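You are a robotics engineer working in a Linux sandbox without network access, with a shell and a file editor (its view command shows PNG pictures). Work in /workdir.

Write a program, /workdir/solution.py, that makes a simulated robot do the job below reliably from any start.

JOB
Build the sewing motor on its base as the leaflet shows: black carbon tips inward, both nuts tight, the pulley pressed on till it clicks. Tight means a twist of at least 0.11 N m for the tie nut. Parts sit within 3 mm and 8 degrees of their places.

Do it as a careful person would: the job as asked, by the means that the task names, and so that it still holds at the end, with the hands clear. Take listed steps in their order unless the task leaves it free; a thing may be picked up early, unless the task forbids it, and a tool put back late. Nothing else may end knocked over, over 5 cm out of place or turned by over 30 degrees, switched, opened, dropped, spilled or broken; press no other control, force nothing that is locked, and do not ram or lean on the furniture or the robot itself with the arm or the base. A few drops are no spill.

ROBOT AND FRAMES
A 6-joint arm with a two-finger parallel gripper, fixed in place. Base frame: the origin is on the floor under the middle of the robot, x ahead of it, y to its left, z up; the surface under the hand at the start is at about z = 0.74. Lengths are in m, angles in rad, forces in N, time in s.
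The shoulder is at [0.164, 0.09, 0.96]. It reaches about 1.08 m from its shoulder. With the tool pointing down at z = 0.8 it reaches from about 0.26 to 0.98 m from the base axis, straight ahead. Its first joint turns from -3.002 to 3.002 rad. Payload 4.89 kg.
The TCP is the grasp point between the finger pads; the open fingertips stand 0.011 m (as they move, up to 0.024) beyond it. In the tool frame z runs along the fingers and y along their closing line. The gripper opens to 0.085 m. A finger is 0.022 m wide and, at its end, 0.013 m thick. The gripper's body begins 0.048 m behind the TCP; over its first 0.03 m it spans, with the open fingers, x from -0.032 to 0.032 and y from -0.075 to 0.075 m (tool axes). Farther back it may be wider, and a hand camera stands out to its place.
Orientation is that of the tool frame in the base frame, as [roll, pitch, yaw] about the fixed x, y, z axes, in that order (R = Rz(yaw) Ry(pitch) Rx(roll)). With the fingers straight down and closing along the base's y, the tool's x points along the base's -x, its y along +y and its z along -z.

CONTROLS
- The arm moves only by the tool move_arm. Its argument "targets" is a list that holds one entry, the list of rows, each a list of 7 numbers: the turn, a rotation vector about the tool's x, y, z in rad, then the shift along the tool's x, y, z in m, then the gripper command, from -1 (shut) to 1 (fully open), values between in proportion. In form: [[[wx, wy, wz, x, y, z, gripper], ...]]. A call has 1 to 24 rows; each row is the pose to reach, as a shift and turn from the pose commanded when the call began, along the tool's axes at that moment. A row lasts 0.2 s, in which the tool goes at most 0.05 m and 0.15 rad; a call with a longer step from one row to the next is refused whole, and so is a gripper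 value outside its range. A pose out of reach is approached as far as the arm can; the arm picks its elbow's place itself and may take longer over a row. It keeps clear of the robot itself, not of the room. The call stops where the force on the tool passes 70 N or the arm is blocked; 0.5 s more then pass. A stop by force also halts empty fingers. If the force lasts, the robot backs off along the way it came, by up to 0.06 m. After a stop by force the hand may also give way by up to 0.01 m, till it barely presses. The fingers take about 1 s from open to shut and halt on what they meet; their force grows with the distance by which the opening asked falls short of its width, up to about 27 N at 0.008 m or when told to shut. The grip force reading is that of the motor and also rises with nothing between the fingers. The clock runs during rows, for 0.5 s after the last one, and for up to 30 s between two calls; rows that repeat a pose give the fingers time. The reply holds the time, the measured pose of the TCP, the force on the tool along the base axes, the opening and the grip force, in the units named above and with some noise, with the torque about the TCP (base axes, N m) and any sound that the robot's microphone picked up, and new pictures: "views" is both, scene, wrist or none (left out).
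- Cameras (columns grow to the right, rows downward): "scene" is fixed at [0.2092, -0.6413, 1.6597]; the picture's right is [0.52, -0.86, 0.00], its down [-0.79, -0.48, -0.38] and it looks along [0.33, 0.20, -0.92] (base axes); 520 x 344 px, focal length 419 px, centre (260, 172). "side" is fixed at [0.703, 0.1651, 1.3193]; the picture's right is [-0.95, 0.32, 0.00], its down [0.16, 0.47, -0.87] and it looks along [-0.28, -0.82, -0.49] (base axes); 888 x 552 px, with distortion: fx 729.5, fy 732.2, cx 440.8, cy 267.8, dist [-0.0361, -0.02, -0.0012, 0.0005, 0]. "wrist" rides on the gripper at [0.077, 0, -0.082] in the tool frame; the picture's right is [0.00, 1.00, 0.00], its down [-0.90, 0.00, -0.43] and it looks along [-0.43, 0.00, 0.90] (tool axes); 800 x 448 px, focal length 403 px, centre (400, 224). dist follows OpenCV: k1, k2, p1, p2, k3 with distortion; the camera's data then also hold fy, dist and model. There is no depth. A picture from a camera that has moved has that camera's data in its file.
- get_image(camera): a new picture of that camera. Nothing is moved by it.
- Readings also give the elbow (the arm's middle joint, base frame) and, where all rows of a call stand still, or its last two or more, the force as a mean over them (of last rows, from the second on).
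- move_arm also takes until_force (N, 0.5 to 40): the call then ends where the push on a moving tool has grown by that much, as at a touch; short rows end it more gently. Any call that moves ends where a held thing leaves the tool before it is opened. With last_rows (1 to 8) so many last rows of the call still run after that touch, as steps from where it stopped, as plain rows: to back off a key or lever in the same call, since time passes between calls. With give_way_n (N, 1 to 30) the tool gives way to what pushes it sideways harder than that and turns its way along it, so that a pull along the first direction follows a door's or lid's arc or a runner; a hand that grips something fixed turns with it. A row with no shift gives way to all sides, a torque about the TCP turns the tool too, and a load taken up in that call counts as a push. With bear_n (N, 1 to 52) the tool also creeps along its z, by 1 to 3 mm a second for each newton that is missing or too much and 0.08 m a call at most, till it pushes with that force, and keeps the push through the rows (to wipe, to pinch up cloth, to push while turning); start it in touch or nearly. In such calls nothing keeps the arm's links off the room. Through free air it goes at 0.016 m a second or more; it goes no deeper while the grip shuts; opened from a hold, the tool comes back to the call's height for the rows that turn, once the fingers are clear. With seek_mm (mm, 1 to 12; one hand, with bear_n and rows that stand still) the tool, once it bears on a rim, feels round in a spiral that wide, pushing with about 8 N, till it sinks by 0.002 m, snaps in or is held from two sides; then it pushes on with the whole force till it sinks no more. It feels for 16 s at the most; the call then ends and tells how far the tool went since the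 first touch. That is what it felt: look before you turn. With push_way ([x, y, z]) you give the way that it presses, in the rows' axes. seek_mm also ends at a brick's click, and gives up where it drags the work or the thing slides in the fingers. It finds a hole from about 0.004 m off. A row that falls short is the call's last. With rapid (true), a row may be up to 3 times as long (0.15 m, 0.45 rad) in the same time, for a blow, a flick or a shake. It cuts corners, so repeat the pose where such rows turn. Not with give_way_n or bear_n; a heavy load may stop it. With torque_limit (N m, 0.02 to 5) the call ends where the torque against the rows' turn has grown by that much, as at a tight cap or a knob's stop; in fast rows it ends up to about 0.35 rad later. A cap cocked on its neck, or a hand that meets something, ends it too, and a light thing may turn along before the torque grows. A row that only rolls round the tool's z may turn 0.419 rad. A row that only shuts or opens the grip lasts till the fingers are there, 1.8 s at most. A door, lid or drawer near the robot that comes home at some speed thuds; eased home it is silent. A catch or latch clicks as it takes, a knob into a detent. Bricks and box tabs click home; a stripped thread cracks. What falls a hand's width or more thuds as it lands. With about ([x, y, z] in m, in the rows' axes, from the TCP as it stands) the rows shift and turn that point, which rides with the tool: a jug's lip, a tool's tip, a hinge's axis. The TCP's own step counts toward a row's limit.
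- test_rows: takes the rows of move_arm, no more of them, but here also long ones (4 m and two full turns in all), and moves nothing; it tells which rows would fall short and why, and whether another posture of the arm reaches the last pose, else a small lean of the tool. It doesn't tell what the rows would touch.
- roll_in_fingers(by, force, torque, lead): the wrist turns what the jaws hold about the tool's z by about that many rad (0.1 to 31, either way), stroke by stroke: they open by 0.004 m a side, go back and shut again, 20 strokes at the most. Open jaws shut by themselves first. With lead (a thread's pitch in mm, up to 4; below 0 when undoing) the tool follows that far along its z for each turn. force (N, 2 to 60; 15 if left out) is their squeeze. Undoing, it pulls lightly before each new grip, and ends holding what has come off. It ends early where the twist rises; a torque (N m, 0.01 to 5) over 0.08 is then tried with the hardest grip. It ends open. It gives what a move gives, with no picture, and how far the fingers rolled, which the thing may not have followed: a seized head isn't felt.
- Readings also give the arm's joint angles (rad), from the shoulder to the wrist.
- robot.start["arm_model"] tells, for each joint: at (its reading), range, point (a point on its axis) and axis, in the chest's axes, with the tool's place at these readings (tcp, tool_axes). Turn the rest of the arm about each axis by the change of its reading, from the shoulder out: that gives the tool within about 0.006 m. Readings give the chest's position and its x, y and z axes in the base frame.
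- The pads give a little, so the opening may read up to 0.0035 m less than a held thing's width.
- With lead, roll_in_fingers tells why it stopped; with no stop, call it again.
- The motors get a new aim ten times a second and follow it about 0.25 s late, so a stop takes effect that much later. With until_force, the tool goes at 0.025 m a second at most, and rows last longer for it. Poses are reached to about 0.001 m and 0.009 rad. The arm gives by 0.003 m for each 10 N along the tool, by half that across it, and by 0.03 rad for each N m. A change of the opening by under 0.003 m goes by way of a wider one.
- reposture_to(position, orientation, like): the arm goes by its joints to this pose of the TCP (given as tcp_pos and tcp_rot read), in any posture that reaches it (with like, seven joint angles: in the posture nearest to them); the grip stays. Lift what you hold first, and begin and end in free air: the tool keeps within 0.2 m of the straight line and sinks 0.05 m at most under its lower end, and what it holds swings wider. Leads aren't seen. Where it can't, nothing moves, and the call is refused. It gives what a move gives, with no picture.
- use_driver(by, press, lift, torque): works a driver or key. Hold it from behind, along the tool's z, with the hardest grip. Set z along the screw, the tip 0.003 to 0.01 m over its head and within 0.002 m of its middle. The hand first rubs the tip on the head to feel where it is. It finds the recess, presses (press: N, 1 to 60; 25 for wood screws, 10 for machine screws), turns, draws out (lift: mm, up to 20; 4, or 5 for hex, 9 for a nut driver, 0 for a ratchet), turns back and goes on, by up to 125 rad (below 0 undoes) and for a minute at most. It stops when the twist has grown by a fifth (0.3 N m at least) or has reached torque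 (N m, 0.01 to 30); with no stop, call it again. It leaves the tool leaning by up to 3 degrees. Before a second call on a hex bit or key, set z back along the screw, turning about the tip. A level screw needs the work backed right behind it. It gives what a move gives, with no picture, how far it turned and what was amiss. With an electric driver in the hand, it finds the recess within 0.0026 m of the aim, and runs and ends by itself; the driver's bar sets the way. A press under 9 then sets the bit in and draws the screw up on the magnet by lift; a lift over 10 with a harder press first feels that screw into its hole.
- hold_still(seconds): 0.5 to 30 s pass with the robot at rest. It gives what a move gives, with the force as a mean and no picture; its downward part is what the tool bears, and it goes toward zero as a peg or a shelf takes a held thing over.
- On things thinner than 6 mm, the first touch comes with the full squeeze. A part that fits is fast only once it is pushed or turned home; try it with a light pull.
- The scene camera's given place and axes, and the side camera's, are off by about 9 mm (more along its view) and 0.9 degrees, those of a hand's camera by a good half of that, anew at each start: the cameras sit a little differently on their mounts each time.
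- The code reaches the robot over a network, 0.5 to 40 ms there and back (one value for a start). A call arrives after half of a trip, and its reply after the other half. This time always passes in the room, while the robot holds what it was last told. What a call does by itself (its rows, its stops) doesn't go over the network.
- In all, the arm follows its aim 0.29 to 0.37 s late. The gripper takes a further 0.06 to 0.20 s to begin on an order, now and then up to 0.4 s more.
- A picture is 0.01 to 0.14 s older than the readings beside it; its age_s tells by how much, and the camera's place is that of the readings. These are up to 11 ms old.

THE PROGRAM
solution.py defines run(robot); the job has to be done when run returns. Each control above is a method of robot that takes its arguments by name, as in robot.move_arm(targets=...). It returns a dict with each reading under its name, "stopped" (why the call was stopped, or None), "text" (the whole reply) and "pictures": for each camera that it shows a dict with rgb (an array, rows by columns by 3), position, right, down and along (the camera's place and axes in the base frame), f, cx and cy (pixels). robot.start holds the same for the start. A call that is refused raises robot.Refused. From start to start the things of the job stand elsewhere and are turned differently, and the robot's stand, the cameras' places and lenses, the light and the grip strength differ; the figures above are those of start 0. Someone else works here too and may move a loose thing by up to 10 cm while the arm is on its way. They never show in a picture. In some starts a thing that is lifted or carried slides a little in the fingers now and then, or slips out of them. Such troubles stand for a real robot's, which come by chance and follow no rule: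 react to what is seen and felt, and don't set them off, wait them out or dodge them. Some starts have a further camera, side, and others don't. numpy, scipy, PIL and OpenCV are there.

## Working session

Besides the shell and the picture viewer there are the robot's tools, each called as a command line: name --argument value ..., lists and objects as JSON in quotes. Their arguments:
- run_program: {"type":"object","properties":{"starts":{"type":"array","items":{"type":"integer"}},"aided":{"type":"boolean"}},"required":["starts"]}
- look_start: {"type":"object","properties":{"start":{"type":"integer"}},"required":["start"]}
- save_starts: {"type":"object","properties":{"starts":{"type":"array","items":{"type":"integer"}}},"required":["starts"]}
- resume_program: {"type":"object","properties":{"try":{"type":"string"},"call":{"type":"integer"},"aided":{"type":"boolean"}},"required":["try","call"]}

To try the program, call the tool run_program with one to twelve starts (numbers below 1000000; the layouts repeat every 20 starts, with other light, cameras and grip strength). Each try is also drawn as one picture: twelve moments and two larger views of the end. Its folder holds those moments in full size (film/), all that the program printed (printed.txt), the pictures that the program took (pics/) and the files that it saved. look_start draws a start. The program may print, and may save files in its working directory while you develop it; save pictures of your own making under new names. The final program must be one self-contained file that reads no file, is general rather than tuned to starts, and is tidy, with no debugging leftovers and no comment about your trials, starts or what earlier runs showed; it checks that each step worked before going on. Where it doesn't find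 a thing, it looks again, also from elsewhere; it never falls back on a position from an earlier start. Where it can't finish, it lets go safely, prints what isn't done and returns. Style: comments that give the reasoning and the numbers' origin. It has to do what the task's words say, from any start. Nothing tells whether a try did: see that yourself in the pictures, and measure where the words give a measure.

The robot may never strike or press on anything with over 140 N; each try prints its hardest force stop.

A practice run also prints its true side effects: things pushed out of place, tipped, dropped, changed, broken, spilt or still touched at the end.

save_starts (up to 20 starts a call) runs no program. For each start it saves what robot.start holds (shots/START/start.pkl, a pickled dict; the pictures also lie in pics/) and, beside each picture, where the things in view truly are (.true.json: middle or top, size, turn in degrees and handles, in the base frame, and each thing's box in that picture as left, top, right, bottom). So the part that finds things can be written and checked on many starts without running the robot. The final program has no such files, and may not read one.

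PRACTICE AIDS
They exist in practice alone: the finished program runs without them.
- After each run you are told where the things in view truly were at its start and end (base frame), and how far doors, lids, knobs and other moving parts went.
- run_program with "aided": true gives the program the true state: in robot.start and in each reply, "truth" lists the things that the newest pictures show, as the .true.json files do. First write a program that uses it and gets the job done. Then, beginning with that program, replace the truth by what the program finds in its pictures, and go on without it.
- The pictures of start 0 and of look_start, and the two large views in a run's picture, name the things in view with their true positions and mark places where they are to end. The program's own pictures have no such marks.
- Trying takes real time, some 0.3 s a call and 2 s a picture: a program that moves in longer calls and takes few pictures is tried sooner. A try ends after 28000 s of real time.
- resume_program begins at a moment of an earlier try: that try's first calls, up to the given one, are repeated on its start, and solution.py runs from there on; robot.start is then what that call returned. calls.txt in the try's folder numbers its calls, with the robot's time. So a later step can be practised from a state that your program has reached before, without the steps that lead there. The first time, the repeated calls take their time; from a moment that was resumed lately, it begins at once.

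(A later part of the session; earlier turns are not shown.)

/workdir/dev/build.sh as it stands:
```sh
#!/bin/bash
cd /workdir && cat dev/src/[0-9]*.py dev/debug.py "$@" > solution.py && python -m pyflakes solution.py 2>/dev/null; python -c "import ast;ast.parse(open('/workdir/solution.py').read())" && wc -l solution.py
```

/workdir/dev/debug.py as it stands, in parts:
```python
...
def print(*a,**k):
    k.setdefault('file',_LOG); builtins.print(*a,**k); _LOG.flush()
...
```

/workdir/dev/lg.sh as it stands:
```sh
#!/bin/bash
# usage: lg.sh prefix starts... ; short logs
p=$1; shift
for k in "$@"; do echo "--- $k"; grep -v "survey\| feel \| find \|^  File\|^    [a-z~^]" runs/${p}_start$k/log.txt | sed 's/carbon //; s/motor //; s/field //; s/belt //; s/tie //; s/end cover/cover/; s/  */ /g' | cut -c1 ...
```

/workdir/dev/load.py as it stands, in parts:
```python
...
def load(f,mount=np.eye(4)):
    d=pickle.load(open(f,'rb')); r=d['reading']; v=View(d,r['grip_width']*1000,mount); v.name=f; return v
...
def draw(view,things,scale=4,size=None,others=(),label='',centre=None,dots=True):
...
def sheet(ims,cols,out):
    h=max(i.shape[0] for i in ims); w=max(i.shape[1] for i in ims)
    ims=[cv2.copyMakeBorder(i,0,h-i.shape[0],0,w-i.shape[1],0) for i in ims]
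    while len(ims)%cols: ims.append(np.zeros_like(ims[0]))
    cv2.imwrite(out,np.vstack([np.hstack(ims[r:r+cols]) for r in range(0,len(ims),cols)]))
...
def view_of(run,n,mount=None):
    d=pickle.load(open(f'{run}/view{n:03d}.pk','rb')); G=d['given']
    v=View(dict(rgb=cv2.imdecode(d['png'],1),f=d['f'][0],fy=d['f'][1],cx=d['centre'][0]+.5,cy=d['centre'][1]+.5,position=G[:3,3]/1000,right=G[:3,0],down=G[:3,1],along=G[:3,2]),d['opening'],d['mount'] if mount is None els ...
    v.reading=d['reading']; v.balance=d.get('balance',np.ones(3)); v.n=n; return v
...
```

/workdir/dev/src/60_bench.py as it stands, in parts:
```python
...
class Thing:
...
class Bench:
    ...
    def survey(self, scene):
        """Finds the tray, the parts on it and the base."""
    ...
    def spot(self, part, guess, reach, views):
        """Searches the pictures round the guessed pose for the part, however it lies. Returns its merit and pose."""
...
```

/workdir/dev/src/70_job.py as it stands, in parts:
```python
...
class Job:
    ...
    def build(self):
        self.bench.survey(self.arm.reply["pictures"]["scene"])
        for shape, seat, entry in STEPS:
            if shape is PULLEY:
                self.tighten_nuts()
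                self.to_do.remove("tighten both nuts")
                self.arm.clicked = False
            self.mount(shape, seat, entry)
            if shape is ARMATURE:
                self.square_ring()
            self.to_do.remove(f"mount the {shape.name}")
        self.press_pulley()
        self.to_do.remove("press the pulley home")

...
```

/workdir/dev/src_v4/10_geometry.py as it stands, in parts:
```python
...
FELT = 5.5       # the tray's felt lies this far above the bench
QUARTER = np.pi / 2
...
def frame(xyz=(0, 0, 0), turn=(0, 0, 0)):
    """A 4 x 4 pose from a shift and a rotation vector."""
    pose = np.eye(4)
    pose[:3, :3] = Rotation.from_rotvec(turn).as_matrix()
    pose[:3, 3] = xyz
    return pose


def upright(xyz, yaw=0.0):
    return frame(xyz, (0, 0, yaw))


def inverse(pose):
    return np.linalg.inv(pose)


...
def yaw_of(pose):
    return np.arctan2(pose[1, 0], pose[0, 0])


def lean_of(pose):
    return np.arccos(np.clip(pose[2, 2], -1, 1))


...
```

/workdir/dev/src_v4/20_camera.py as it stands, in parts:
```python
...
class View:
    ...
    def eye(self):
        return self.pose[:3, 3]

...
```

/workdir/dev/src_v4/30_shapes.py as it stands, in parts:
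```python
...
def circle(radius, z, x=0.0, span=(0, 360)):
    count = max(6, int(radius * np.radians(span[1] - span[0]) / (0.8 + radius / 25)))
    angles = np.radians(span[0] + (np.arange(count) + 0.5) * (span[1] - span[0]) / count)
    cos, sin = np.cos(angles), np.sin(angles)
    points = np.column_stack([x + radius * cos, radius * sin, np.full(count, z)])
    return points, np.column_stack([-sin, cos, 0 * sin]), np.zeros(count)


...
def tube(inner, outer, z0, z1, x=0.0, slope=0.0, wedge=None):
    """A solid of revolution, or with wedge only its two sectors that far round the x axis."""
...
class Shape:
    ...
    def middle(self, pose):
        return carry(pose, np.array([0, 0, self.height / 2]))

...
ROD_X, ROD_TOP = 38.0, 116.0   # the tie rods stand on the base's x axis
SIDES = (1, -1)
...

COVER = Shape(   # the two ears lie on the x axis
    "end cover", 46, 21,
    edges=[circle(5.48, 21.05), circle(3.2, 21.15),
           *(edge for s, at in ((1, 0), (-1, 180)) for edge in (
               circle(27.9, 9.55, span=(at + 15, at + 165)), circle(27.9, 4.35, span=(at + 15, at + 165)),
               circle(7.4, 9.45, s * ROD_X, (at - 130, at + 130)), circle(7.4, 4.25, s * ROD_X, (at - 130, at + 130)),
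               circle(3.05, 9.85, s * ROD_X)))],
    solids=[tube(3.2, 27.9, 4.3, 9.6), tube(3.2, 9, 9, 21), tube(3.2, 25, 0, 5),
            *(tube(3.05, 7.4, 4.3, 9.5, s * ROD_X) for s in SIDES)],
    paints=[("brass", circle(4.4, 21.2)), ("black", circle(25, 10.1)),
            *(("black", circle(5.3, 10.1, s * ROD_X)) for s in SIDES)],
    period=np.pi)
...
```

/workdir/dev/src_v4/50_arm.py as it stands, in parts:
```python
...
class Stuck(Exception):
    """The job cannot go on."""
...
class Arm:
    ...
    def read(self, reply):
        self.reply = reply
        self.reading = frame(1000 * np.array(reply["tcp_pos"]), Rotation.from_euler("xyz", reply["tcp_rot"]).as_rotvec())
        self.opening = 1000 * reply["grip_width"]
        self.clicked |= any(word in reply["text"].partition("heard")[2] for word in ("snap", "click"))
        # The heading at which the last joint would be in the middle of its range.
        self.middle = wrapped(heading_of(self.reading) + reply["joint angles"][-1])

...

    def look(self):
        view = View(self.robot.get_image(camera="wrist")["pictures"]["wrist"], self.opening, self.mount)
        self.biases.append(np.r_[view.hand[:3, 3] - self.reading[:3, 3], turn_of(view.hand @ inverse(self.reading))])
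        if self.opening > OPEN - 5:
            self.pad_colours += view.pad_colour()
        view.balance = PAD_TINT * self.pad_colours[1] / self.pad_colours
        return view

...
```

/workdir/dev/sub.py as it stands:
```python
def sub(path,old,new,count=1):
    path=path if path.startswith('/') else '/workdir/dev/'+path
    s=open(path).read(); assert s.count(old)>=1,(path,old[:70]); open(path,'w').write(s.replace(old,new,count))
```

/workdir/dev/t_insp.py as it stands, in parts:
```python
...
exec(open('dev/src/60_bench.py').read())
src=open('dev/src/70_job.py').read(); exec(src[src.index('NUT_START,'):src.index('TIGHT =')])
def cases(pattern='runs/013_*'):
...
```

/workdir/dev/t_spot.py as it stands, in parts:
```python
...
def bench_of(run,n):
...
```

View /workdir/v/a.png

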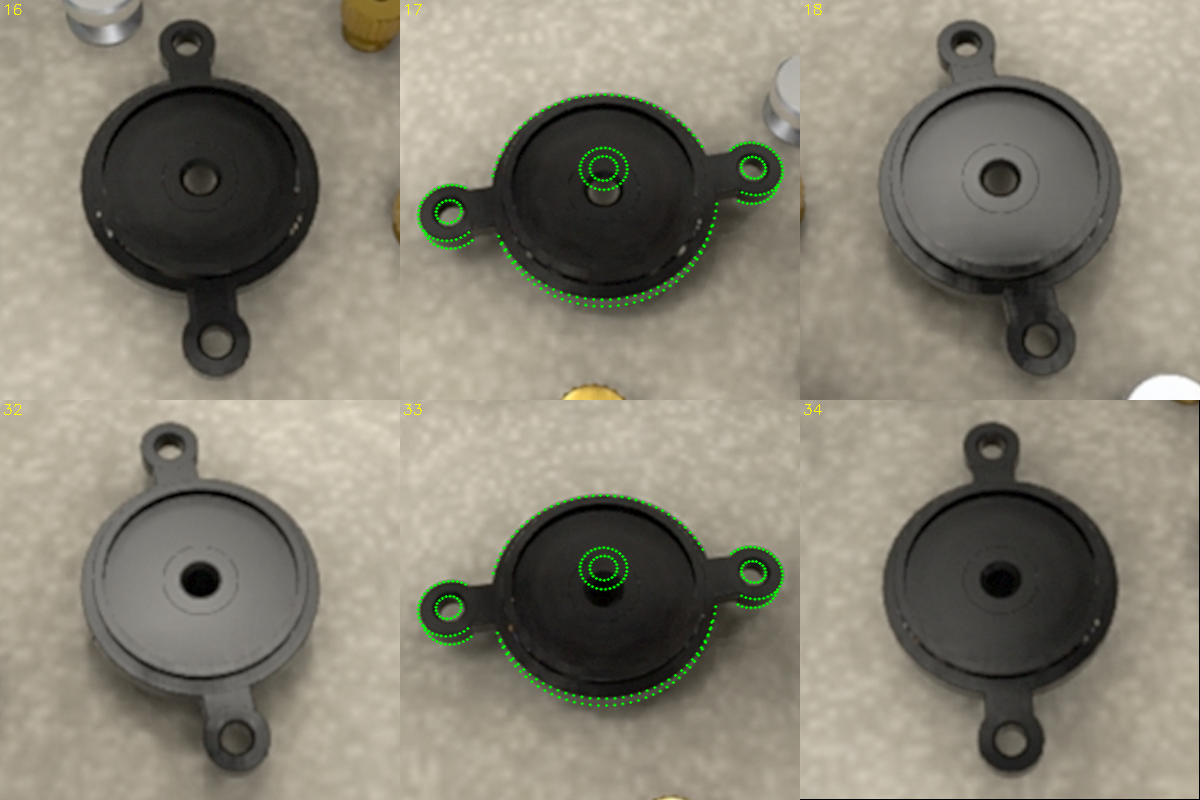

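View /workdir/runs/029_start211/film.png

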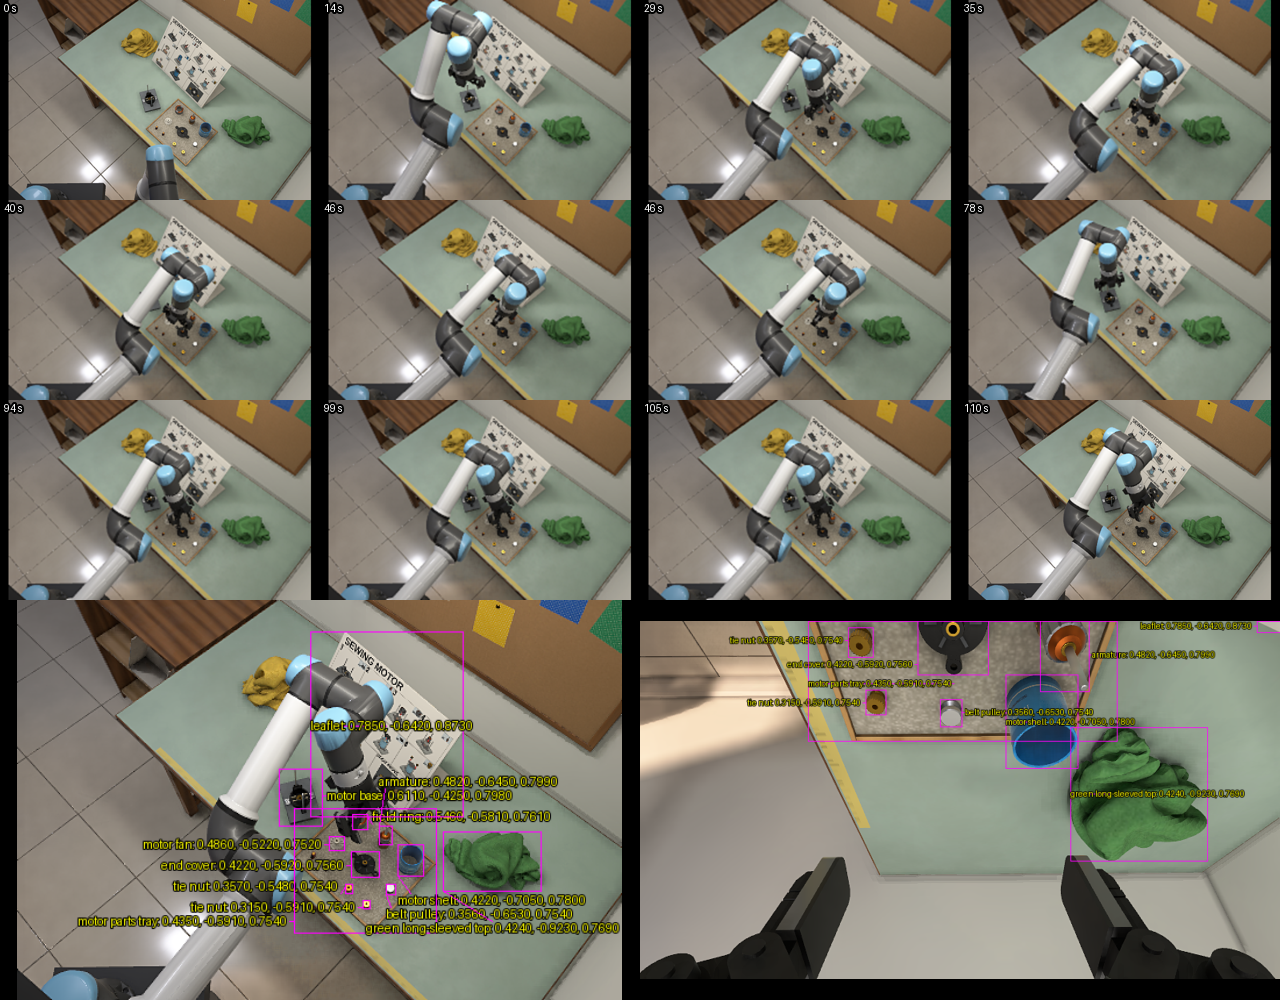

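save_starts --starts '[211,213,214,215,216,217,218,219,220,221,222,223,224,225,226,227,228,229,230,231]'

```text
shots/211: start.pkl, pics/000_scene.true.json, pics/000_wrist.true.json, pics/000_side.true.json
shots/213: start.pkl, pics/000_scene.true.json, pics/000_wrist.true.json, pics/000_side.true.json
shots/214: start.pkl, pics/000_scene.true.json, pics/000_wrist.true.json, pics/000_side.true.json
shots/215: start.pkl, pics/000_scene.true.json, pics/000_wrist.true.json, pics/000_side.true.json
shots/216: start.pkl, pics/000_scene.true.json, pics/000_wrist.true.json, pics/000_side.true.json
shots/217: start.pkl, pics/000_scene.true.json, pics/000_wrist.true.json, pics/000_side.true.json
shots/218: start.pkl, pics/000_scene.true.json, pics/000_wrist.true.json, pics/000_side.true.json
shots/219: start.pkl, pics/000_scene.true.json, pics/000_wrist.true.json, pics/000_side.true.json
shots/220: start.pkl, pics/000_scene.true.json, pics/000_wrist.true.json, pics/000_side.true.json
shots/221: start.pkl, pics/000_scene.true.json, pics/000_wrist.true.json, pics/000_side.true.json
shots/222: start.pkl, pics/000_scene.true.json, pics/000_wrist.true.json, pics/000_side.true.json
shots/223: start.pkl, pics/000_scene.true.json, pics/000_wrist.true.json, pics/000_side.true.json
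shots/224: start.pkl, pics/000_scene.true.json, pics/000_wrist.true.json, pics/000_side.true.json
shots/225: start.pkl, pics/000_scene.true.json, pics/000_wrist.true.json, pics/000_side.true.json
shots/226: start.pkl, pics/000_scene.true.json, pics/000_wrist.true.json, pics/000_side.true.json
shots/227: start.pkl, pics/000_scene.true.json, pics/000_wrist.true.json, pics/000_side.true.json
shots/228: start.pkl, pics/000_scene.true.json, pics/000_wrist.true.json, pics/000_side.true.json
shots/229: start.pkl, pics/000_scene.true.json, pics/000_wrist.true.json, pics/000_side.true.json
shots/230: start.pkl, pics/000_scene.true.json, pics/000_wrist.true.json, pics/000_side.true.json
shots/231: start.pkl, pics/000_scene.true.json, pics/000_wrist.true.json, pics/000_side.true.json
```

```bash
cd /workdir; python3 - <<'E'
import pickle,glob,numpy as np
np.set_printoptions(precision=2,suppress=True,linewidth=170)
for f in sorted(glob.glob('shots/*/start.pkl'),key=lambda f:int(f.split('/')[1])):
    d=pickle.load(open(f,'rb')); k=int(f.split('/')[1])
    if k>200 or k in (0,11): print(k,np.array(d['joint angles']),np.array(d['tcp_pos']),np.array(d['tcp_rot']))
print(len(glob.glob('shots/*/start.pkl')))
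d=pickle.load(open('shots/211/start.pkl','rb')); print(d['arm_model'])
E
```

```text
0 [-0.86  0.04  0.    1.92  1.95  1.57 -0.86] [ 0.47 -0.27  1.  ] [ 3.14  0.   -3.14]
11 [-1.21 -0.02  0.    2.    1.99  1.57 -1.21] [ 0.35 -0.37  0.99] [-3.14  0.   -3.14]
211 [ 1.67 -1.6   0.    1.47 -0.13  1.57  1.67] [-0.04 -0.39  1.09] [-3.14  0.   -3.14]
213 [-0.93  0.19  0.    1.72  1.92  1.57 -0.93] [ 0.5  -0.36  1.  ] [-3.14  0.    3.14]
214 [-1.18  0.27  0.    1.64  1.91  1.57 -1.18] [ 0.41 -0.49  1.  ] [3.14 0.   3.14]
215 [-1.87  0.34  0.    1.54  1.88  1.57 -1.87] [ 0.01 -0.63  1.  ] [3.14 0.   3.14]
216 [-0.58 -0.13  0.    1.83  1.7   1.57 -0.58] [ 0.5  -0.13  1.09] [ 3.14  0.   -3.14]
217 [-1.91  0.15  0.    1.63  1.78  1.57 -1.91] [ 0.   -0.56  1.06] [-3.14  0.   -3.14]
218 [-1.46 -0.24  0.    2.01  1.77  1.57 -1.46] [ 0.23 -0.37  1.05] [-3.14  0.   -3.14]
219 [-1.72 -0.02  0.    1.85  1.83  1.57 -1.72] [ 0.12 -0.49  1.04] [ 3.14  0.   -3.14]
220 [-1.96  0.24  0.    1.49  1.73  1.57 -1.96] [-0.04 -0.6   1.07] [ 3.14  0.   -3.14]
221 [-0.93  0.02  0.    1.93  1.96  1.57 -0.93] [ 0.45 -0.3   1.  ] [ 3.14  0.   -3.14]
222 [-1.86  0.11  0.    1.72  1.83  1.57 -1.86] [ 0.04 -0.54  1.04] [3.14 0.   3.14]
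223 [-1.62 -0.19  0.    1.96  1.77  1.57 -1.62] [ 0.18 -0.41  1.06] [-3.14  0.    3.14]
224 [-1.49  0.12  0.    1.82  1.94  1.57 -1.49] [ 0.23 -0.5   1.  ] [-3.14  0.    3.14]
225 [-1.21  0.29  0.    1.61  1.9   1.57 -1.21] [ 0.4  -0.51  1.  ] [-3.14  0.   -3.14]
226 [-1.98 -0.    0.    1.9   1.9   1.57 -1.98] [-0.01 -0.48  1.02] [-3.14  0.    3.14]
227 [-1.45  0.09  0.    1.81  1.9   1.57 -1.45] [ 0.26 -0.49  1.01] [ 3.14  0.   -3.14]
228 [-1.6   0.09  0.    1.62  1.72  1.57 -1.6 ] [ 0.18 -0.53  1.09] [-3.14  0.    3.14]
229 [-1.   -0.07  0.    1.83  1.76  1.57 -1.  ] [ 0.42 -0.31  1.07] [-3.14  0.   -3.14]
230 [-1.74  0.1   0.    1.85  1.95  1.57 -1.74] [ 0.1  -0.52  1.  ] [3.14 0.   3.14]
231 [-1.31  0.17  0.    1.78  1.95  1.57 -1.31] [ 0.33 -0.48  0.99] [3.14 0.   3.14]
40
{'at': [1.66574, -1.59925, 0.0, 1.47166, -0.12881, 1.57097, 1.66609], 'range': [[-2.96706, 2.96706], [-1.65806, 1.95477], [0.0, 0.0], [0.03491, 2.86234], [-1.15192, 4.76475], [-2.96706, 2.96706], [-3.05433, 3.05433]], 'point': [[0.06, 0.0, 0.0], [-0.0774, -0.0131, 0.0], [-0.0774, -0.0131, 0.0], [0.0933, -0.4236, -0.0121], [0.098, -0.4733, 0.3767], [-0.0284, -0.4853, 0.3767], [-0.0378, -0.3859, 0.2766]], 'axis': [[0.0, 0.0, 1.0], [-0.9955, -0.0948, 0.0], [0.0, 0.0, 0.0], [-0.9955, -0.0948, 0.0], [0.9955, 0.0948, 0.0], [0.0948, -0.9955, 0.0011], [0.0003, -0.0011, -1.0]], 'slides': [False, False, False, False, False, False, False], 'tcp': [-0.0378, -0.386, 0.1346], 'tool_axes': [[-1.0, 0.0004, -0.0003], [0.0004, 1.0, -0.0011], [0.0003, -0.0011, -1.0]]}
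```

save_starts --starts '[1000,1001,1002,1003,1004,1005,1006,1007,1008,1009,1010,1011,1012,1013,1014,1015,1016,1017,1018,1019]'

```text
shots/1000: start.pkl, pics/000_scene.true.json, pics/000_wrist.true.json, pics/000_side.true.json
shots/1001: start.pkl, pics/000_scene.true.json, pics/000_wrist.true.json, pics/000_side.true.json
shots/1002: start.pkl, pics/000_scene.true.json, pics/000_wrist.true.json, pics/000_side.true.json
shots/1003: start.pkl, pics/000_scene.true.json, pics/000_wrist.true.json, pics/000_side.true.json
shots/1004: start.pkl, pics/000_scene.true.json, pics/000_wrist.true.json, pics/000_side.true.json
shots/1005: start.pkl, pics/000_scene.true.json, pics/000_wrist.true.json, pics/000_side.true.json
shots/1006: start.pkl, pics/000_scene.true.json, pics/000_wrist.true.json, pics/000_side.true.json
shots/1007: start.pkl, pics/000_scene.true.json, pics/000_wrist.true.json, pics/000_side.true.json
shots/1008: start.pkl, pics/000_scene.true.json, pics/000_wrist.true.json, pics/000_side.true.json
shots/1009: start.pkl, pics/000_scene.true.json, pics/000_wrist.true.json, pics/000_side.true.json
shots/1010: start.pkl, pics/000_scene.true.json, pics/000_wrist.true.json, pics/000_side.true.json
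shots/1011: start.pkl, pics/000_scene.true.json, pics/000_wrist.true.json, pics/000_side.true.json
shots/1012: start.pkl, pics/000_scene.true.json, pics/000_wrist.true.json, pics/000_side.true.json
shots/1013: start.pkl, pics/000_scene.true.json, pics/000_wrist.true.json, pics/000_side.true.json
shots/1014: start.pkl, pics/000_scene.true.json, pics/000_wrist.true.json, pics/000_side.true.json
shots/1015: start.pkl, pics/000_scene.true.json, pics/000_wrist.true.json, pics/000_side.true.json
shots/1016: start.pkl, pics/000_scene.true.json, pics/000_wrist.true.json, pics/000_side.true.json
shots/1017: start.pkl, pics/000_scene.true.json, pics/000_wrist.true.json, pics/000_side.true.json
shots/1018: start.pkl, pics/000_scene.true.json, pics/000_wrist.true.json, pics/000_side.true.json
shots/1019: start.pkl, pics/000_scene.true.json, pics/000_wrist.true.json, pics/000_side.true.json
```

save_starts --starts '[1020,1021,1022,1023,1024,1025,1026,1027,1028,1029,1030,1031,1032,1033,1034,1035,1036,1037,1038,1039]'

```text
shots/1020: start.pkl, pics/000_scene.true.json, pics/000_wrist.true.json, pics/000_side.true.json
shots/1021: start.pkl, pics/000_scene.true.json, pics/000_wrist.true.json, pics/000_side.true.json
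shots/1022: start.pkl, pics/000_scene.true.json, pics/000_wrist.true.json, pics/000_side.true.json
shots/1023: start.pkl, pics/000_scene.true.json, pics/000_wrist.true.json, pics/000_side.true.json
shots/1024: start.pkl, pics/000_scene.true.json, pics/000_wrist.true.json, pics/000_side.true.json
shots/1025: start.pkl, pics/000_scene.true.json, pics/000_wrist.true.json, pics/000_side.true.json
shots/1026: start.pkl, pics/000_scene.true.json, pics/000_wrist.true.json, pics/000_side.true.json
shots/1027: start.pkl, pics/000_scene.true.json, pics/000_wrist.true.json, pics/000_side.true.json
shots/1028: start.pkl, pics/000_scene.true.json, pics/000_wrist.true.json, pics/000_side.true.json
shots/1029: start.pkl, pics/000_scene.true.json, pics/000_wrist.true.json, pics/000_side.true.json
shots/1030: start.pkl, pics/000_scene.true.json, pics/000_wrist.true.json, pics/000_side.true.json
shots/1031: start.pkl, pics/000_scene.true.json, pics/000_wrist.true.json, pics/000_side.true.json
shots/1032: start.pkl, pics/000_scene.true.json, pics/000_wrist.true.json, pics/000_side.true.json
shots/1033: start.pkl, pics/000_scene.true.json, pics/000_wrist.true.json, pics/000_side.true.json
shots/1034: start.pkl, pics/000_scene.true.json, pics/000_wrist.true.json, pics/000_side.true.json
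shots/1035: start.pkl, pics/000_scene.true.json, pics/000_wrist.true.json, pics/000_side.true.json
shots/1036: start.pkl, pics/000_scene.true.json, pics/000_wrist.true.json, pics/000_side.true.json
shots/1037: start.pkl, pics/000_scene.true.json, pics/000_wrist.true.json, pics/000_side.true.json
shots/1038: start.pkl, pics/000_scene.true.json, pics/000_wrist.true.json, pics/000_side.true.json
shots/1039: start.pkl, pics/000_scene.true.json, pics/000_wrist.true.json, pics/000_side.true.json
```

save_starts --starts '[1040,1041,1042,1043,1044,1045,1046,1047,1048,1049,1050,1051,1052,1053,1054,1055,1056,1057,1058,1059]'

```text
shots/1040: start.pkl, pics/000_scene.true.json, pics/000_wrist.true.json, pics/000_side.true.json
shots/1041: start.pkl, pics/000_scene.true.json, pics/000_wrist.true.json, pics/000_side.true.json
shots/1042: start.pkl, pics/000_scene.true.json, pics/000_wrist.true.json, pics/000_side.true.json
shots/1043: start.pkl, pics/000_scene.true.json, pics/000_wrist.true.json, pics/000_side.true.json
shots/1044: start.pkl, pics/000_scene.true.json, pics/000_wrist.true.json, pics/000_side.true.json
shots/1045: start.pkl, pics/000_scene.true.json, pics/000_wrist.true.json, pics/000_side.true.json
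shots/1046: start.pkl, pics/000_scene.true.json, pics/000_wrist.true.json, pics/000_side.true.json
shots/1047: start.pkl, pics/000_scene.true.json, pics/000_wrist.true.json, pics/000_side.true.json
shots/1048: start.pkl, pics/000_scene.true.json, pics/000_wrist.true.json, pics/000_side.true.json
shots/1049: start.pkl, pics/000_scene.true.json, pics/000_wrist.true.json, pics/000_side.true.json
shots/1050: start.pkl, pics/000_scene.true.json, pics/000_wrist.true.json, pics/000_side.true.json
shots/1051: start.pkl, pics/000_scene.true.json, pics/000_wrist.true.json, pics/000_side.true.json
shots/1052: start.pkl, pics/000_scene.true.json, pics/000_wrist.true.json, pics/000_side.true.json
shots/1053: start.pkl, pics/000_scene.true.json, pics/000_wrist.true.json, pics/000_side.true.json
shots/1054: start.pkl, pics/000_scene.true.json, pics/000_wrist.true.json, pics/000_side.true.json
shots/1055: start.pkl, pics/000_scene.true.json, pics/000_wrist.true.json, pics/000_side.true.json
shots/1056: start.pkl, pics/000_scene.true.json, pics/000_wrist.true.json, pics/000_side.true.json
shots/1057: start.pkl, pics/000_scene.true.json, pics/000_wrist.true.json, pics/000_side.true.json
shots/1058: start.pkl, pics/000_scene.true.json, pics/000_wrist.true.json, pics/000_side.true.json
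shots/1059: start.pkl, pics/000_scene.true.json, pics/000_wrist.true.json, pics/000_side.true.json
```

save_starts --starts '[1060,1061,1062,1063,1064,1065,1066,1067,1068,1069,1070,1071,1072,1073,1074,1075,1076,1077,1078,1079]'

```text
shots/1060: start.pkl, pics/000_scene.true.json, pics/000_wrist.true.json, pics/000_side.true.json
shots/1061: start.pkl, pics/000_scene.true.json, pics/000_wrist.true.json, pics/000_side.true.json
shots/1062: start.pkl, pics/000_scene.true.json, pics/000_wrist.true.json, pics/000_side.true.json
shots/1063: start.pkl, pics/000_scene.true.json, pics/000_wrist.true.json, pics/000_side.true.json
shots/1064: start.pkl, pics/000_scene.true.json, pics/000_wrist.true.json, pics/000_side.true.json
shots/1065: start.pkl, pics/000_scene.true.json, pics/000_wrist.true.json, pics/000_side.true.json
shots/1066: start.pkl, pics/000_scene.true.json, pics/000_wrist.true.json, pics/000_side.true.json
shots/1067: start.pkl, pics/000_scene.true.json, pics/000_wrist.true.json, pics/000_side.true.json
shots/1068: start.pkl, pics/000_scene.true.json, pics/000_wrist.true.json, pics/000_side.true.json
shots/1069: start.pkl, pics/000_scene.true.json, pics/000_wrist.true.json, pics/000_side.true.json
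shots/1070: start.pkl, pics/000_scene.true.json, pics/000_wrist.true.json, pics/000_side.true.json
shots/1071: start.pkl, pics/000_scene.true.json, pics/000_wrist.true.json, pics/000_side.true.json
shots/1072: start.pkl, pics/000_scene.true.json, pics/000_wrist.true.json, pics/000_side.true.json
shots/1073: start.pkl, pics/000_scene.true.json, pics/000_wrist.true.json, pics/000_side.true.json
shots/1074: start.pkl, pics/000_scene.true.json, pics/000_wrist.true.json, pics/000_side.true.json
shots/1075: start.pkl, pics/000_scene.true.json, pics/000_wrist.true.json, pics/000_side.true.json
shots/1076: start.pkl, pics/000_scene.true.json, pics/000_wrist.true.json, pics/000_side.true.json
shots/1077: start.pkl, pics/000_scene.true.json, pics/000_wrist.true.json, pics/000_side.true.json
shots/1078: start.pkl, pics/000_scene.true.json, pics/000_wrist.true.json, pics/000_side.true.json
shots/1079: start.pkl, pics/000_scene.true.json, pics/000_wrist.true.json, pics/000_side.true.json
```

save_starts --starts '[1080,1081,1082,1083,1084,1085,1086,1087,1088,1089,1090,1091,1092,1093,1094,1095,1096,1097,1098,1099]'

```text
shots/1080: start.pkl, pics/000_scene.true.json, pics/000_wrist.true.json, pics/000_side.true.json
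shots/1081: start.pkl, pics/000_scene.true.json, pics/000_wrist.true.json, pics/000_side.true.json
shots/1082: start.pkl, pics/000_scene.true.json, pics/000_wrist.true.json, pics/000_side.true.json
shots/1083: start.pkl, pics/000_scene.true.json, pics/000_wrist.true.json, pics/000_side.true.json
shots/1084: start.pkl, pics/000_scene.true.json, pics/000_wrist.true.json, pics/000_side.true.json
shots/1085: start.pkl, pics/000_scene.true.json, pics/000_wrist.true.json, pics/000_side.true.json
shots/1086: start.pkl, pics/000_scene.true.json, pics/000_wrist.true.json, pics/000_side.true.json
shots/1087: start.pkl, pics/000_scene.true.json, pics/000_wrist.true.json, pics/000_side.true.json
shots/1088: start.pkl, pics/000_scene.true.json, pics/000_wrist.true.json, pics/000_side.true.json
shots/1089: start.pkl, pics/000_scene.true.json, pics/000_wrist.true.json, pics/000_side.true.json
shots/1090: start.pkl, pics/000_scene.true.json, pics/000_wrist.true.json, pics/000_side.true.json
shots/1091: start.pkl, pics/000_scene.true.json, pics/000_wrist.true.json, pics/000_side.true.json
shots/1092: start.pkl, pics/000_scene.true.json, pics/000_wrist.true.json, pics/000_side.true.json
shots/1093: start.pkl, pics/000_scene.true.json, pics/000_wrist.true.json, pics/000_side.true.json
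shots/1094: start.pkl, pics/000_scene.true.json, pics/000_wrist.true.json, pics/000_side.true.json
shots/1095: start.pkl, pics/000_scene.true.json, pics/000_wrist.true.json, pics/000_side.true.json
shots/1096: start.pkl, pics/000_scene.true.json, pics/000_wrist.true.json, pics/000_side.true.json
shots/1097: start.pkl, pics/000_scene.true.json, pics/000_wrist.true.json, pics/000_side.true.json
shots/1098: start.pkl, pics/000_scene.true.json, pics/000_wrist.true.json, pics/000_side.true.json
shots/1099: start.pkl, pics/000_scene.true.json, pics/000_wrist.true.json, pics/000_side.true.json
```

```bash
cd /workdir; cat > dev/t_post.py <<'E'
import pickle,glob,numpy as np
np.set_printoptions(precision=2,suppress=True,linewidth=170)
J=[];P=[];W=[];C=[]
for f in sorted(glob.glob('shots/*/start.pkl'),key=lambda f:int(f.split('/')[1])):
    d=pickle.load(open(f,'rb')); k=int(f.split('/')[1]); j=np.array(d['joint angles'])
    s=d['pictures']['scene']; e,a=np.array(s['position']),np.array(s['along']); W.append(e+a*(0.74-e[2])/a[2]); C.append([*d['chest position'],d['grip_width'],*np.abs(d['tcp_rot'])])
    if abs(j[1])>0.6 or abs(j[5]-1.57)>0.1 or abs(j[6]-j[0])>0.1 or abs(j[4]-1.85)>0.4: print(k,j,np.array(d['tcp_pos']),np.array(d['tcp_rot']))
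    else: J.append(j); P.append(d['tcp_pos'])
print(len(J)); 
for A in (J,P,W,C): print(np.min(A,0),np.max(A,0))
E
python3 dev/t_post.py; df -h /workdir | tail -1
```

```text
211 [ 1.67 -1.6   0.    1.47 -0.13  1.57  1.67] [-0.04 -0.39  1.09] [-3.14  0.   -3.14]
139
[-2.   -0.33  0.    1.41  1.64  1.57 -2.  ] [-0.36  0.35  0.    2.16  1.99  1.57 -0.36]
[-0.06 -0.63  0.99] [ 0.62 -0.06  1.09]
[ 0.34 -0.62  0.74] [ 0.62 -0.4   0.74]
[-0.   -0.    0.96  0.08  3.14  0.    3.14] [0.   0.   0.96 0.09 3.14 0.   3.14]
/dev/vda        252G  7.0G   75G   9% /
```

```bash
cd /workdir; rm -rf shots/10??; cat > /tmp/p.py <<'E'
exec(open('/workdir/dev/sub.py').read())
sub('src/50_arm.py', '''    def look(self):
''', '''    def unfold(self):
        """Brings the arm into its posture with the elbow up, if it stands in another: with the
        elbow under the wrist, the shoulder runs out of range above the bench."""
        model, chest = self.robot.start["arm_model"], np.array(self.robot.start["chest position"])
        bearing, tool = np.arctan2(self.reading[1, 3], self.reading[0, 3]), self.reading
        # Facing the hand's place, with the upper arm upright and the fingers down, 0.27 m above the bench.
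        home = np.array([bearing, 0, 0, 1.9, 1.9, QUARTER, bearing])

        def there():
            return np.abs(home - self.reply["joint angles"])[:-1].max() < 1

        if there():
            return
        # The way leads over the arm's own top, so it takes several steps that are each nearly straight.
        for joints in np.linspace(model["at"], home, 8)[1:]:
            moved = np.eye(4)
            for by, point, axis in zip(joints - model["at"], model["point"], model["axis"]):
                pivot = frame(1000 * (chest + point))
                moved = moved @ pivot @ frame(turn=by * np.array(axis)) @ inverse(pivot)
            pose = moved @ tool
            with suppress(self.robot.Refused):  # right above the shoulder a pose may be just out of reach
                self.read(self.robot.reposture_to(position=(pose[:3, 3] / 1000).tolist(), like=joints.tolist(),
                                                  orientation=Rotation.from_matrix(pose[:3, :3]).as_euler("xyz").tolist()))
        self.aim = self.pose
        if not there():
            raise Stuck("the arm cannot bring its elbow up")

    def look(self):
''')
sub('src/70_job.py', '''        self.bench.survey(self.arm.reply["pictures"]["scene"])
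''', '''        self.arm.unfold()
        self.bench.survey(self.arm.robot.start["pictures"]["scene"])
''')
sub('src/30_shapes.py', '''COVER = Shape(   # the two ears lie on the x axis
    "end cover", 46, 21,
    edges=[circle(5.48, 21.05), circle(3.2, 21.15),
''', '''COVER = Shape(   # the two ears lie on the x axis; a lip underneath goes into the shell
    "end cover", 46, 21,
    edges=[circle(5.48, 21.05), circle(3.2, 21.15), circle(22.5, 0), circle(4.5, 4.2),
''')
sub('src/30_shapes.py', "tube(3.2, 9, 9, 21), tube(3.2, 25, 0, 5),", "tube(3.2, 9, 9, 21), tube(22.5, 25, 0, 5),")
sub('src/30_shapes.py', '''("black", circle(25, 10.1)),
            *(("black", circle(5.3, 10.1, s * ROD_X)) for s in SIDES)],''', '''("black", circle(25, 10.1)), ("black", circle(24, -0.1)),
            *(("black", circle(5.3, z, s * ROD_X)) for s in SIDES for z in (10.1, 4.2))],''')
E
python3 /tmp/p.py; cat > dev/t_cov.py <<'E'
__name__='x'
exec(open('dev/t_spot.py').read())
run='runs/029_start212'; N=pickle.load(open(run+'/notes.pk','rb')); ims=[]
for n in (14,17,30,33,25):
    b=bench_of(run,n); V=[view_of(run,k) for k in (n-1,n,n+1)]; p=[x for x in N if x[0]==n][-1][1][0][1]
    part=Thing(COVER,p); m,q=b.spot(part,upright((*p[:2,3]+3,b.level+FELT),yaw_of(p)),150 if n in (14,30) else 16,V); print(n,round(m,2),COVER.middle(q),np.degrees(lean_of(q)))
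    if n==17: ims=[draw(v,[(COVER,q)],size=400) for v in V]
sheet(ims,3,'v/a.png')
E
python3 dev/t_cov.py; python3 - <<'E'
import pickle,glob,numpy as np
print(np.max([np.abs(np.array(pickle.load(open(f,'rb'))['chest axes'])-np.eye(3)).max() for f in glob.glob('/workdir/shots/*/start.pkl')]))
E
```

```text
14 0.41 [ 385.42 -594.86  755.4 ] 178.3436527973304
17 0.55 [ 385.55 -595.05  755.43] 179.16690705592924
30 0.44 [ 402.39 -586.73  756.32] 180.0
33 0.53 [ 402.57 -586.87  755.39] 179.10523802916487
25 0.68 [ 392.28 -567.66  756.17] 1.2074182697257333e-06
0.0002
```

View /workdir/v/a.png

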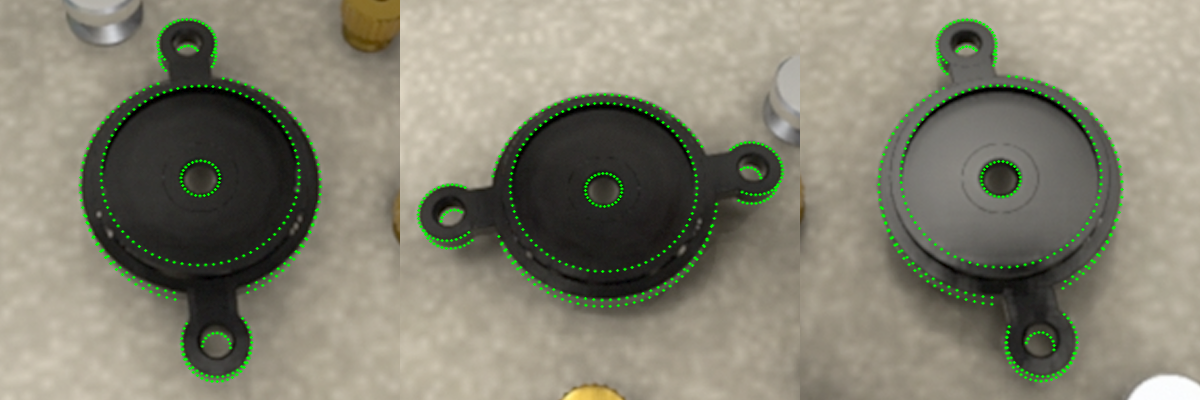

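```bash
cd /workdir; sed -i 's/bench.survey(self.arm.reply\["pictures"\]\["scene"\])/arm.unfold(); print("joints",arm.reply["joint angles"],arm.pose[:3,3],arm.reply["time"]); bench.survey(arm.robot.start["pictures"]["scene"])/' dev/x11.py; dev/build.sh dev/x11.py
```

```text
1784 solution.py
```

run_program --starts '[211,212]' --aided true

```text
start 211: the program ran to its end; ended at 1316 s after 348 calls; force stops 0; side effects: none; picture: runs/036_start211/film.png
truly, at the start (base frame, m): motor base middle [0.611, -0.425, 0.798], turned -165.0 degrees; carbon brush middle [0.445, -0.46, 0.758], turned -135.0 degrees; carbon brush middle [0.411, -0.494, 0.758], turned -135.0 degrees; field ring middle [0.546, -0.581, 0.761], turned 45.0 degrees; armature middle [0.482, -0.645, 0.799], turned 45.0 degrees; motor fan middle [0.486, -0.522, 0.752], turned 45.0 degrees; motor shell middle [0.422, -0.705, 0.78], turned -135.0 degrees; end cover middle [0.422, -0.592, 0.756], turned 45.0 degrees; tie nut middle [0.357, -0.548, 0.754], turned 45.0 degrees; tie nut middle [0.315, -0.591, 0.754], turned 45.0 degrees; belt pulley middle [0.356, -0.653, 0.754], turned 45.0 degrees
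truly, at the end (base frame, m): motor base middle [0.611, -0.425, 0.798], turned -165.0 degrees; carbon brush middle [0.459, -0.444, 0.75], turned 140.0 degrees; carbon brush middle [0.41, -0.457, 0.755], turned -91.0 degrees; field ring middle [0.546, -0.581, 0.761], turned 45.0 degrees; armature middle [0.482, -0.645, 0.799], turned 45.0 degrees; motor fan middle [0.487, -0.522, 0.752], turned 45.0 degrees; motor shell middle [0.422, -0.705, 0.78], turned -135.0 degrees; end cover middle [0.407, -0.568, 0.756], turned 61.0 degrees; tie nut middle [0.356, -0.548, 0.754], turned 44.0 degrees; tie nut middle [0.315, -0.591, 0.754], turned 45.0 degrees; belt pulley middle [0.356, -0.653, 0.754], turned 45.0 degrees; motor parts tray middle [0.435, -0.591, 0.754], turned -135.0 degrees; leaflet middle [0.785, -0.642, 0.873], turned -140.0 degrees; green long-sleeved top middle [0.424, -0.923, 0.769]
built 0

start 212: the program ran to its end; ended at 671 s after 186 calls; force stops 0; side effects: none; picture: runs/036_start212/film.png
truly, at the start (base frame, m): motor base middle [0.583, -0.396, 0.798], turned -155.0 degrees; carbon brush middle [0.445, -0.46, 0.758], turned -135.0 degrees; carbon brush middle [0.412, -0.494, 0.758], turned -135.0 degrees; field ring middle [0.546, -0.581, 0.761], turned 45.0 degrees; armature middle [0.482, -0.645, 0.799], turned 45.0 degrees; motor fan middle [0.486, -0.522, 0.752], turned 45.0 degrees; motor shell middle [0.422, -0.705, 0.78], turned -135.0 degrees; end cover middle [0.422, -0.592, 0.756], turned 45.0 degrees; tie nut middle [0.357, -0.548, 0.754], turned 45.0 degrees; tie nut middle [0.315, -0.59, 0.754], turned 45.0 degrees; belt pulley middle [0.356, -0.653, 0.754], turned 45.0 degrees
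truly, at the end (base frame, m): motor base middle [0.583, -0.396, 0.798], turned -155.0 degrees; carbon brush middle [0.445, -0.46, 0.758], turned -135.0 degrees; carbon brush middle [0.412, -0.494, 0.758], turned -135.0 degrees; field ring middle [0.546, -0.581, 0.761], turned 45.0 degrees; armature middle [0.483, -0.649, 0.799], turned 44.0 degrees; motor fan middle [0.486, -0.522, 0.752], turned 45.0 degrees; motor shell middle [0.422, -0.705, 0.78], turned -135.0 degrees; end cover middle [0.39, -0.574, 0.756], turned 3.0 degrees; tie nut middle [0.357, -0.548, 0.754], turned 45.0 degrees; tie nut middle [0.315, -0.59, 0.754], turned 45.0 degrees; belt pulley middle [0.356, -0.653, 0.754], turned 45.0 degrees; motor parts tray middle [0.435, -0.59, 0.754], turned -135.0 degrees; leaflet middle [0.698, -0.688, 0.873], turned -138.0 degrees; green long-sleeved top middle [0.424, -0.923, 0.769]
built 0
```

```bash
cd /workdir; dev/build.sh; W=110 dev/lg.sh 030 211 212 | grep -v "r150\|measure\|Not done\|pose"; head -9 runs/030_start211/calls.txt
```

```text
1756 solution.py
--- 211
--- 212grep: runs/030_start211/log.txt: No such file or directory
grep: runs/030_start212/log.txt: No such file or directory
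head: cannot open 'runs/030_start211/calls.txt' for reading: No such file or directory
```

```bash
cd /workdir; W=125 dev/lg.sh 036 211 212 | grep -v "r150\|measure\|Not done\|pose\|afresh"; head -9 runs/036_start211/calls.txt | paste -s
```

```text
--- 211
joints [-1.67, -0.003, 0.0, 1.902, 1.901, 1.569, -1.67] [ 146.9 -481.2 1016.9] 9.2
94 take == cover at [ 421.99 -591.4 745.6 ] w 56.0 F 40.2 view 12
FLIPPED 96.25690958197826
161 spot cover r16 views 16-18 merit 0.54 mid [ 391.33 -586.28 756.25] lean 180
161 move cover lean 180 -> 84 swing 42 w 55.8 to [-16. -16. 51.28]
198 take == cover at [ 391.33 -586.28 766.75] w 55.8 F 41.1 view 20
252 spot cover r16 views 24-26 merit 0.65 mid [ 390.07 -580.91 756.1 ] lean 0
STANDS after 1
274 take == cover at [ 390.07 -580.91 745.6 ] w 56.1 F 40.7 view 28
FLIPPED 96.2569095819783
339 spot cover r16 views 32-34 merit 0.54 mid [ 379.94 -584.45 756.25] lean 180
339 move cover lean 180 -> 84 swing 42 w 55.8 to [-16. -16. 51.28]
378 take == cover at [ 379.94 -584.45 766.75] w 56.1 F 41.2 view 36
440 spot cover r16 views 40-42 merit 0.51 mid [ 438.11 -487.26 756.25] lean 180
492 spot brush r16 views 46-48 merit 0.54 mid [ 459.46 -443.37 749.4 ] lean 90
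561 spot brush r16 views 52-54 merit 0.41 mid [ 410. -455. 755.8] lean 73
561 move cover lean 180 -> 84 swing 42 w 55.8 to [-32. -32. 51.28]
596 take == cover at [ 438.11 -487.26 766.75] w 56.1 F 40.0 view 56
651 spot cover r16 views 60-62 merit 0.64 mid [ 403.4 -557.13 756.1 ] lean 0
STANDS after 2
668 take == cover at [ 403.4 -557.13 745.6 ] w 55.9 F 39.9 view 64
FLIPPED 96.25690958197832
730 spot cover r16 views 68-70 merit 0.52 mid [ 400.54 -560.65 756.25] lean 180
730 move cover lean 180 -> 180 swing 0 w 55.8 to [ 16. -16. 16.15]
762 !! take Mishap: the fingers did not close on the cover | view 72 hand [ 398.23 -565.88 784. ] w 49.8
815 spot cover r16 views 76-78 merit 0.54 mid [ 401.25 -561.12 755.34] lean 180
815 move cover lean 180 -> 180 swing 14 w 55.8 to [ 0. 0. 16.17]
847 !! take Mishap: the fingers did not close on the cover | view 80 hand [ 402.23 -559.77 783.8 ] w 52.8
900 spot cover r16 views 84-86 merit 0.54 mid [ 400.82 -561.31 756.25] lean 180
900 move cover lean 180 -> 180 swing 0 w 55.8 to [ 16. -16. 16.15]
940 !! take Mishap: the fingers did not close on the cover | view 88 hand [ 403.42 -557.18 783.8 ] w 49.6
993 spot cover r16 views 92-94 merit 0.54 mid [ 401.11 -561.58 756.25] lean 180
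993 move cover lean 180 -> 180 swing 28 w 55.8 to [-16. -16. 16.15]
1033 take == cover at [ 401.11 -561.58 766.75] w 55.1 F 38.7 view 96
1035 !! carry_to Mishap: the cover has left the fingers | view 96 hand [ 405.62 -553.58 916.99] w 0.2
1088 spot cover r16 views 100-102 merit 0.55 mid [ 406.71 -566.62 756.25] lean 180
1088 move cover lean 180 -> 180 swing 0 w 55.8 to [ 16. -16. 16.15]
1127 !! take Mishap: the fingers did not close on the cover | view 104 hand [ 405.12 -569.88 783.89] w 49.6
1180 spot cover r16 views 108-110 merit 0.53 mid [ 406.79 -566.69 756.25] lean 180
1180 move cover lean 180 -> 180 swing 0 w 55.8 to [ 16. -16. 16.15]
1219 !! take Mishap: the fingers did not close on the cover | view 112 hand [ 409.12 -563.58 783.89] w 49.6
1271 spot cover r16 views 116-118 merit 0.55 mid [ 407.1 -566.81 756.25] lean 180
1271 move cover lean 180 -> 180 swing 14 w 55.8 to [16. 0. 16.15]
1309 !! take Mishap: the fingers did not close on the cover | view 120 hand [ 408.21 -565.78 785.59] w 49.4
END 1315.7 0 cpu 787
--- 212
joints [-0.613, -0.248, 0.0, 2.114, 1.866, 1.571, -0.613] [ 440.7 -103.4 1016.1] 0.0
80 take == cover at [ 421.84 -591.11 745.57] w 56.1 F 31.9 view 12
FLIPPED 96.25690958197828
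145 spot cover r16 views 16-18 merit 0.56 mid [ 411.98 -599.14 756.22] lean 180
145 move cover lean 180 -> 84 swing 42 w 55.8 to [-16. -16. 51.28]
185 !! take Mishap: the fingers met something | view 20 hand [ 415.96 -596.12 785.14] w 61.1
235 spot cover r16 views 24-26 merit 0.55 mid [ 412.09 -598.99 756.22] lean 180
235 move cover lean 180 -> 84 swing 42 w 55.8 to [-16. -16. 51.28]
267 take == cover at [ 412.09 -598.99 766.72] w 56.0 F 31.2 view 28
318 spot cover r16 views 32-34 merit 0.72 mid [ 388.14 -583.16 756.07] lean 0
STANDS after 2
340 take == cover at [ 388.14 -583.16 745.57] w 56.1 F 31.7 view 36
FLIPPED 96.25690958197833
402 spot cover r16 views 40-42 merit 0.60 mid [ 387.8 -584.1 756.22] lean 180
402 move cover lean 180 -> 84 swing 42 w 55.8 to [-16. -16. 51.28]
439 take == cover at [ 387.8 -584.1 766.72] w 55.9 F 31.8 view 44
442 !! carry_to Mishap: the cover has left the fingers | view 44 hand [ 395.7 -576.68 932.92] w 0.0
492 spot cover r16 views 48-50 merit 0.58 mid [ 386.29 -583. 756.22] lean 180
492 move cover lean 180 -> 84 swing 55 w 55.8 to [-16. -16. 51.28]
536 take == cover at [ 386.29 -583. 766.72] w 56.1 F 31.4 view 52
584 spot cover r16 views 56-58 merit 0.68 mid [ 389.83 -573.06 756.07] lean 0
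STANDS after 2
595 !! take Mishap: something is not where it was | view 59 hand [ 381.71 -573.87 904.82] w 65.9
FLIPPED 96.25690958197832
646 spot armature r16 views 63-65 merit 0.52 mid [ 482.92 -648.19 799.53] lean 6
STANDS after 0
END 670.7 0 cpu 361
1 2.5 s reposture_to	2 4.0 s reposture_to	3 5.5 s reposture_to	4 7.8 s reposture_to	5 9.2 s reposture_to	6 13.1 s move_arm	7 13.1 s get_image	8 18.5 s move_arm	9 18.5 s get_image
```

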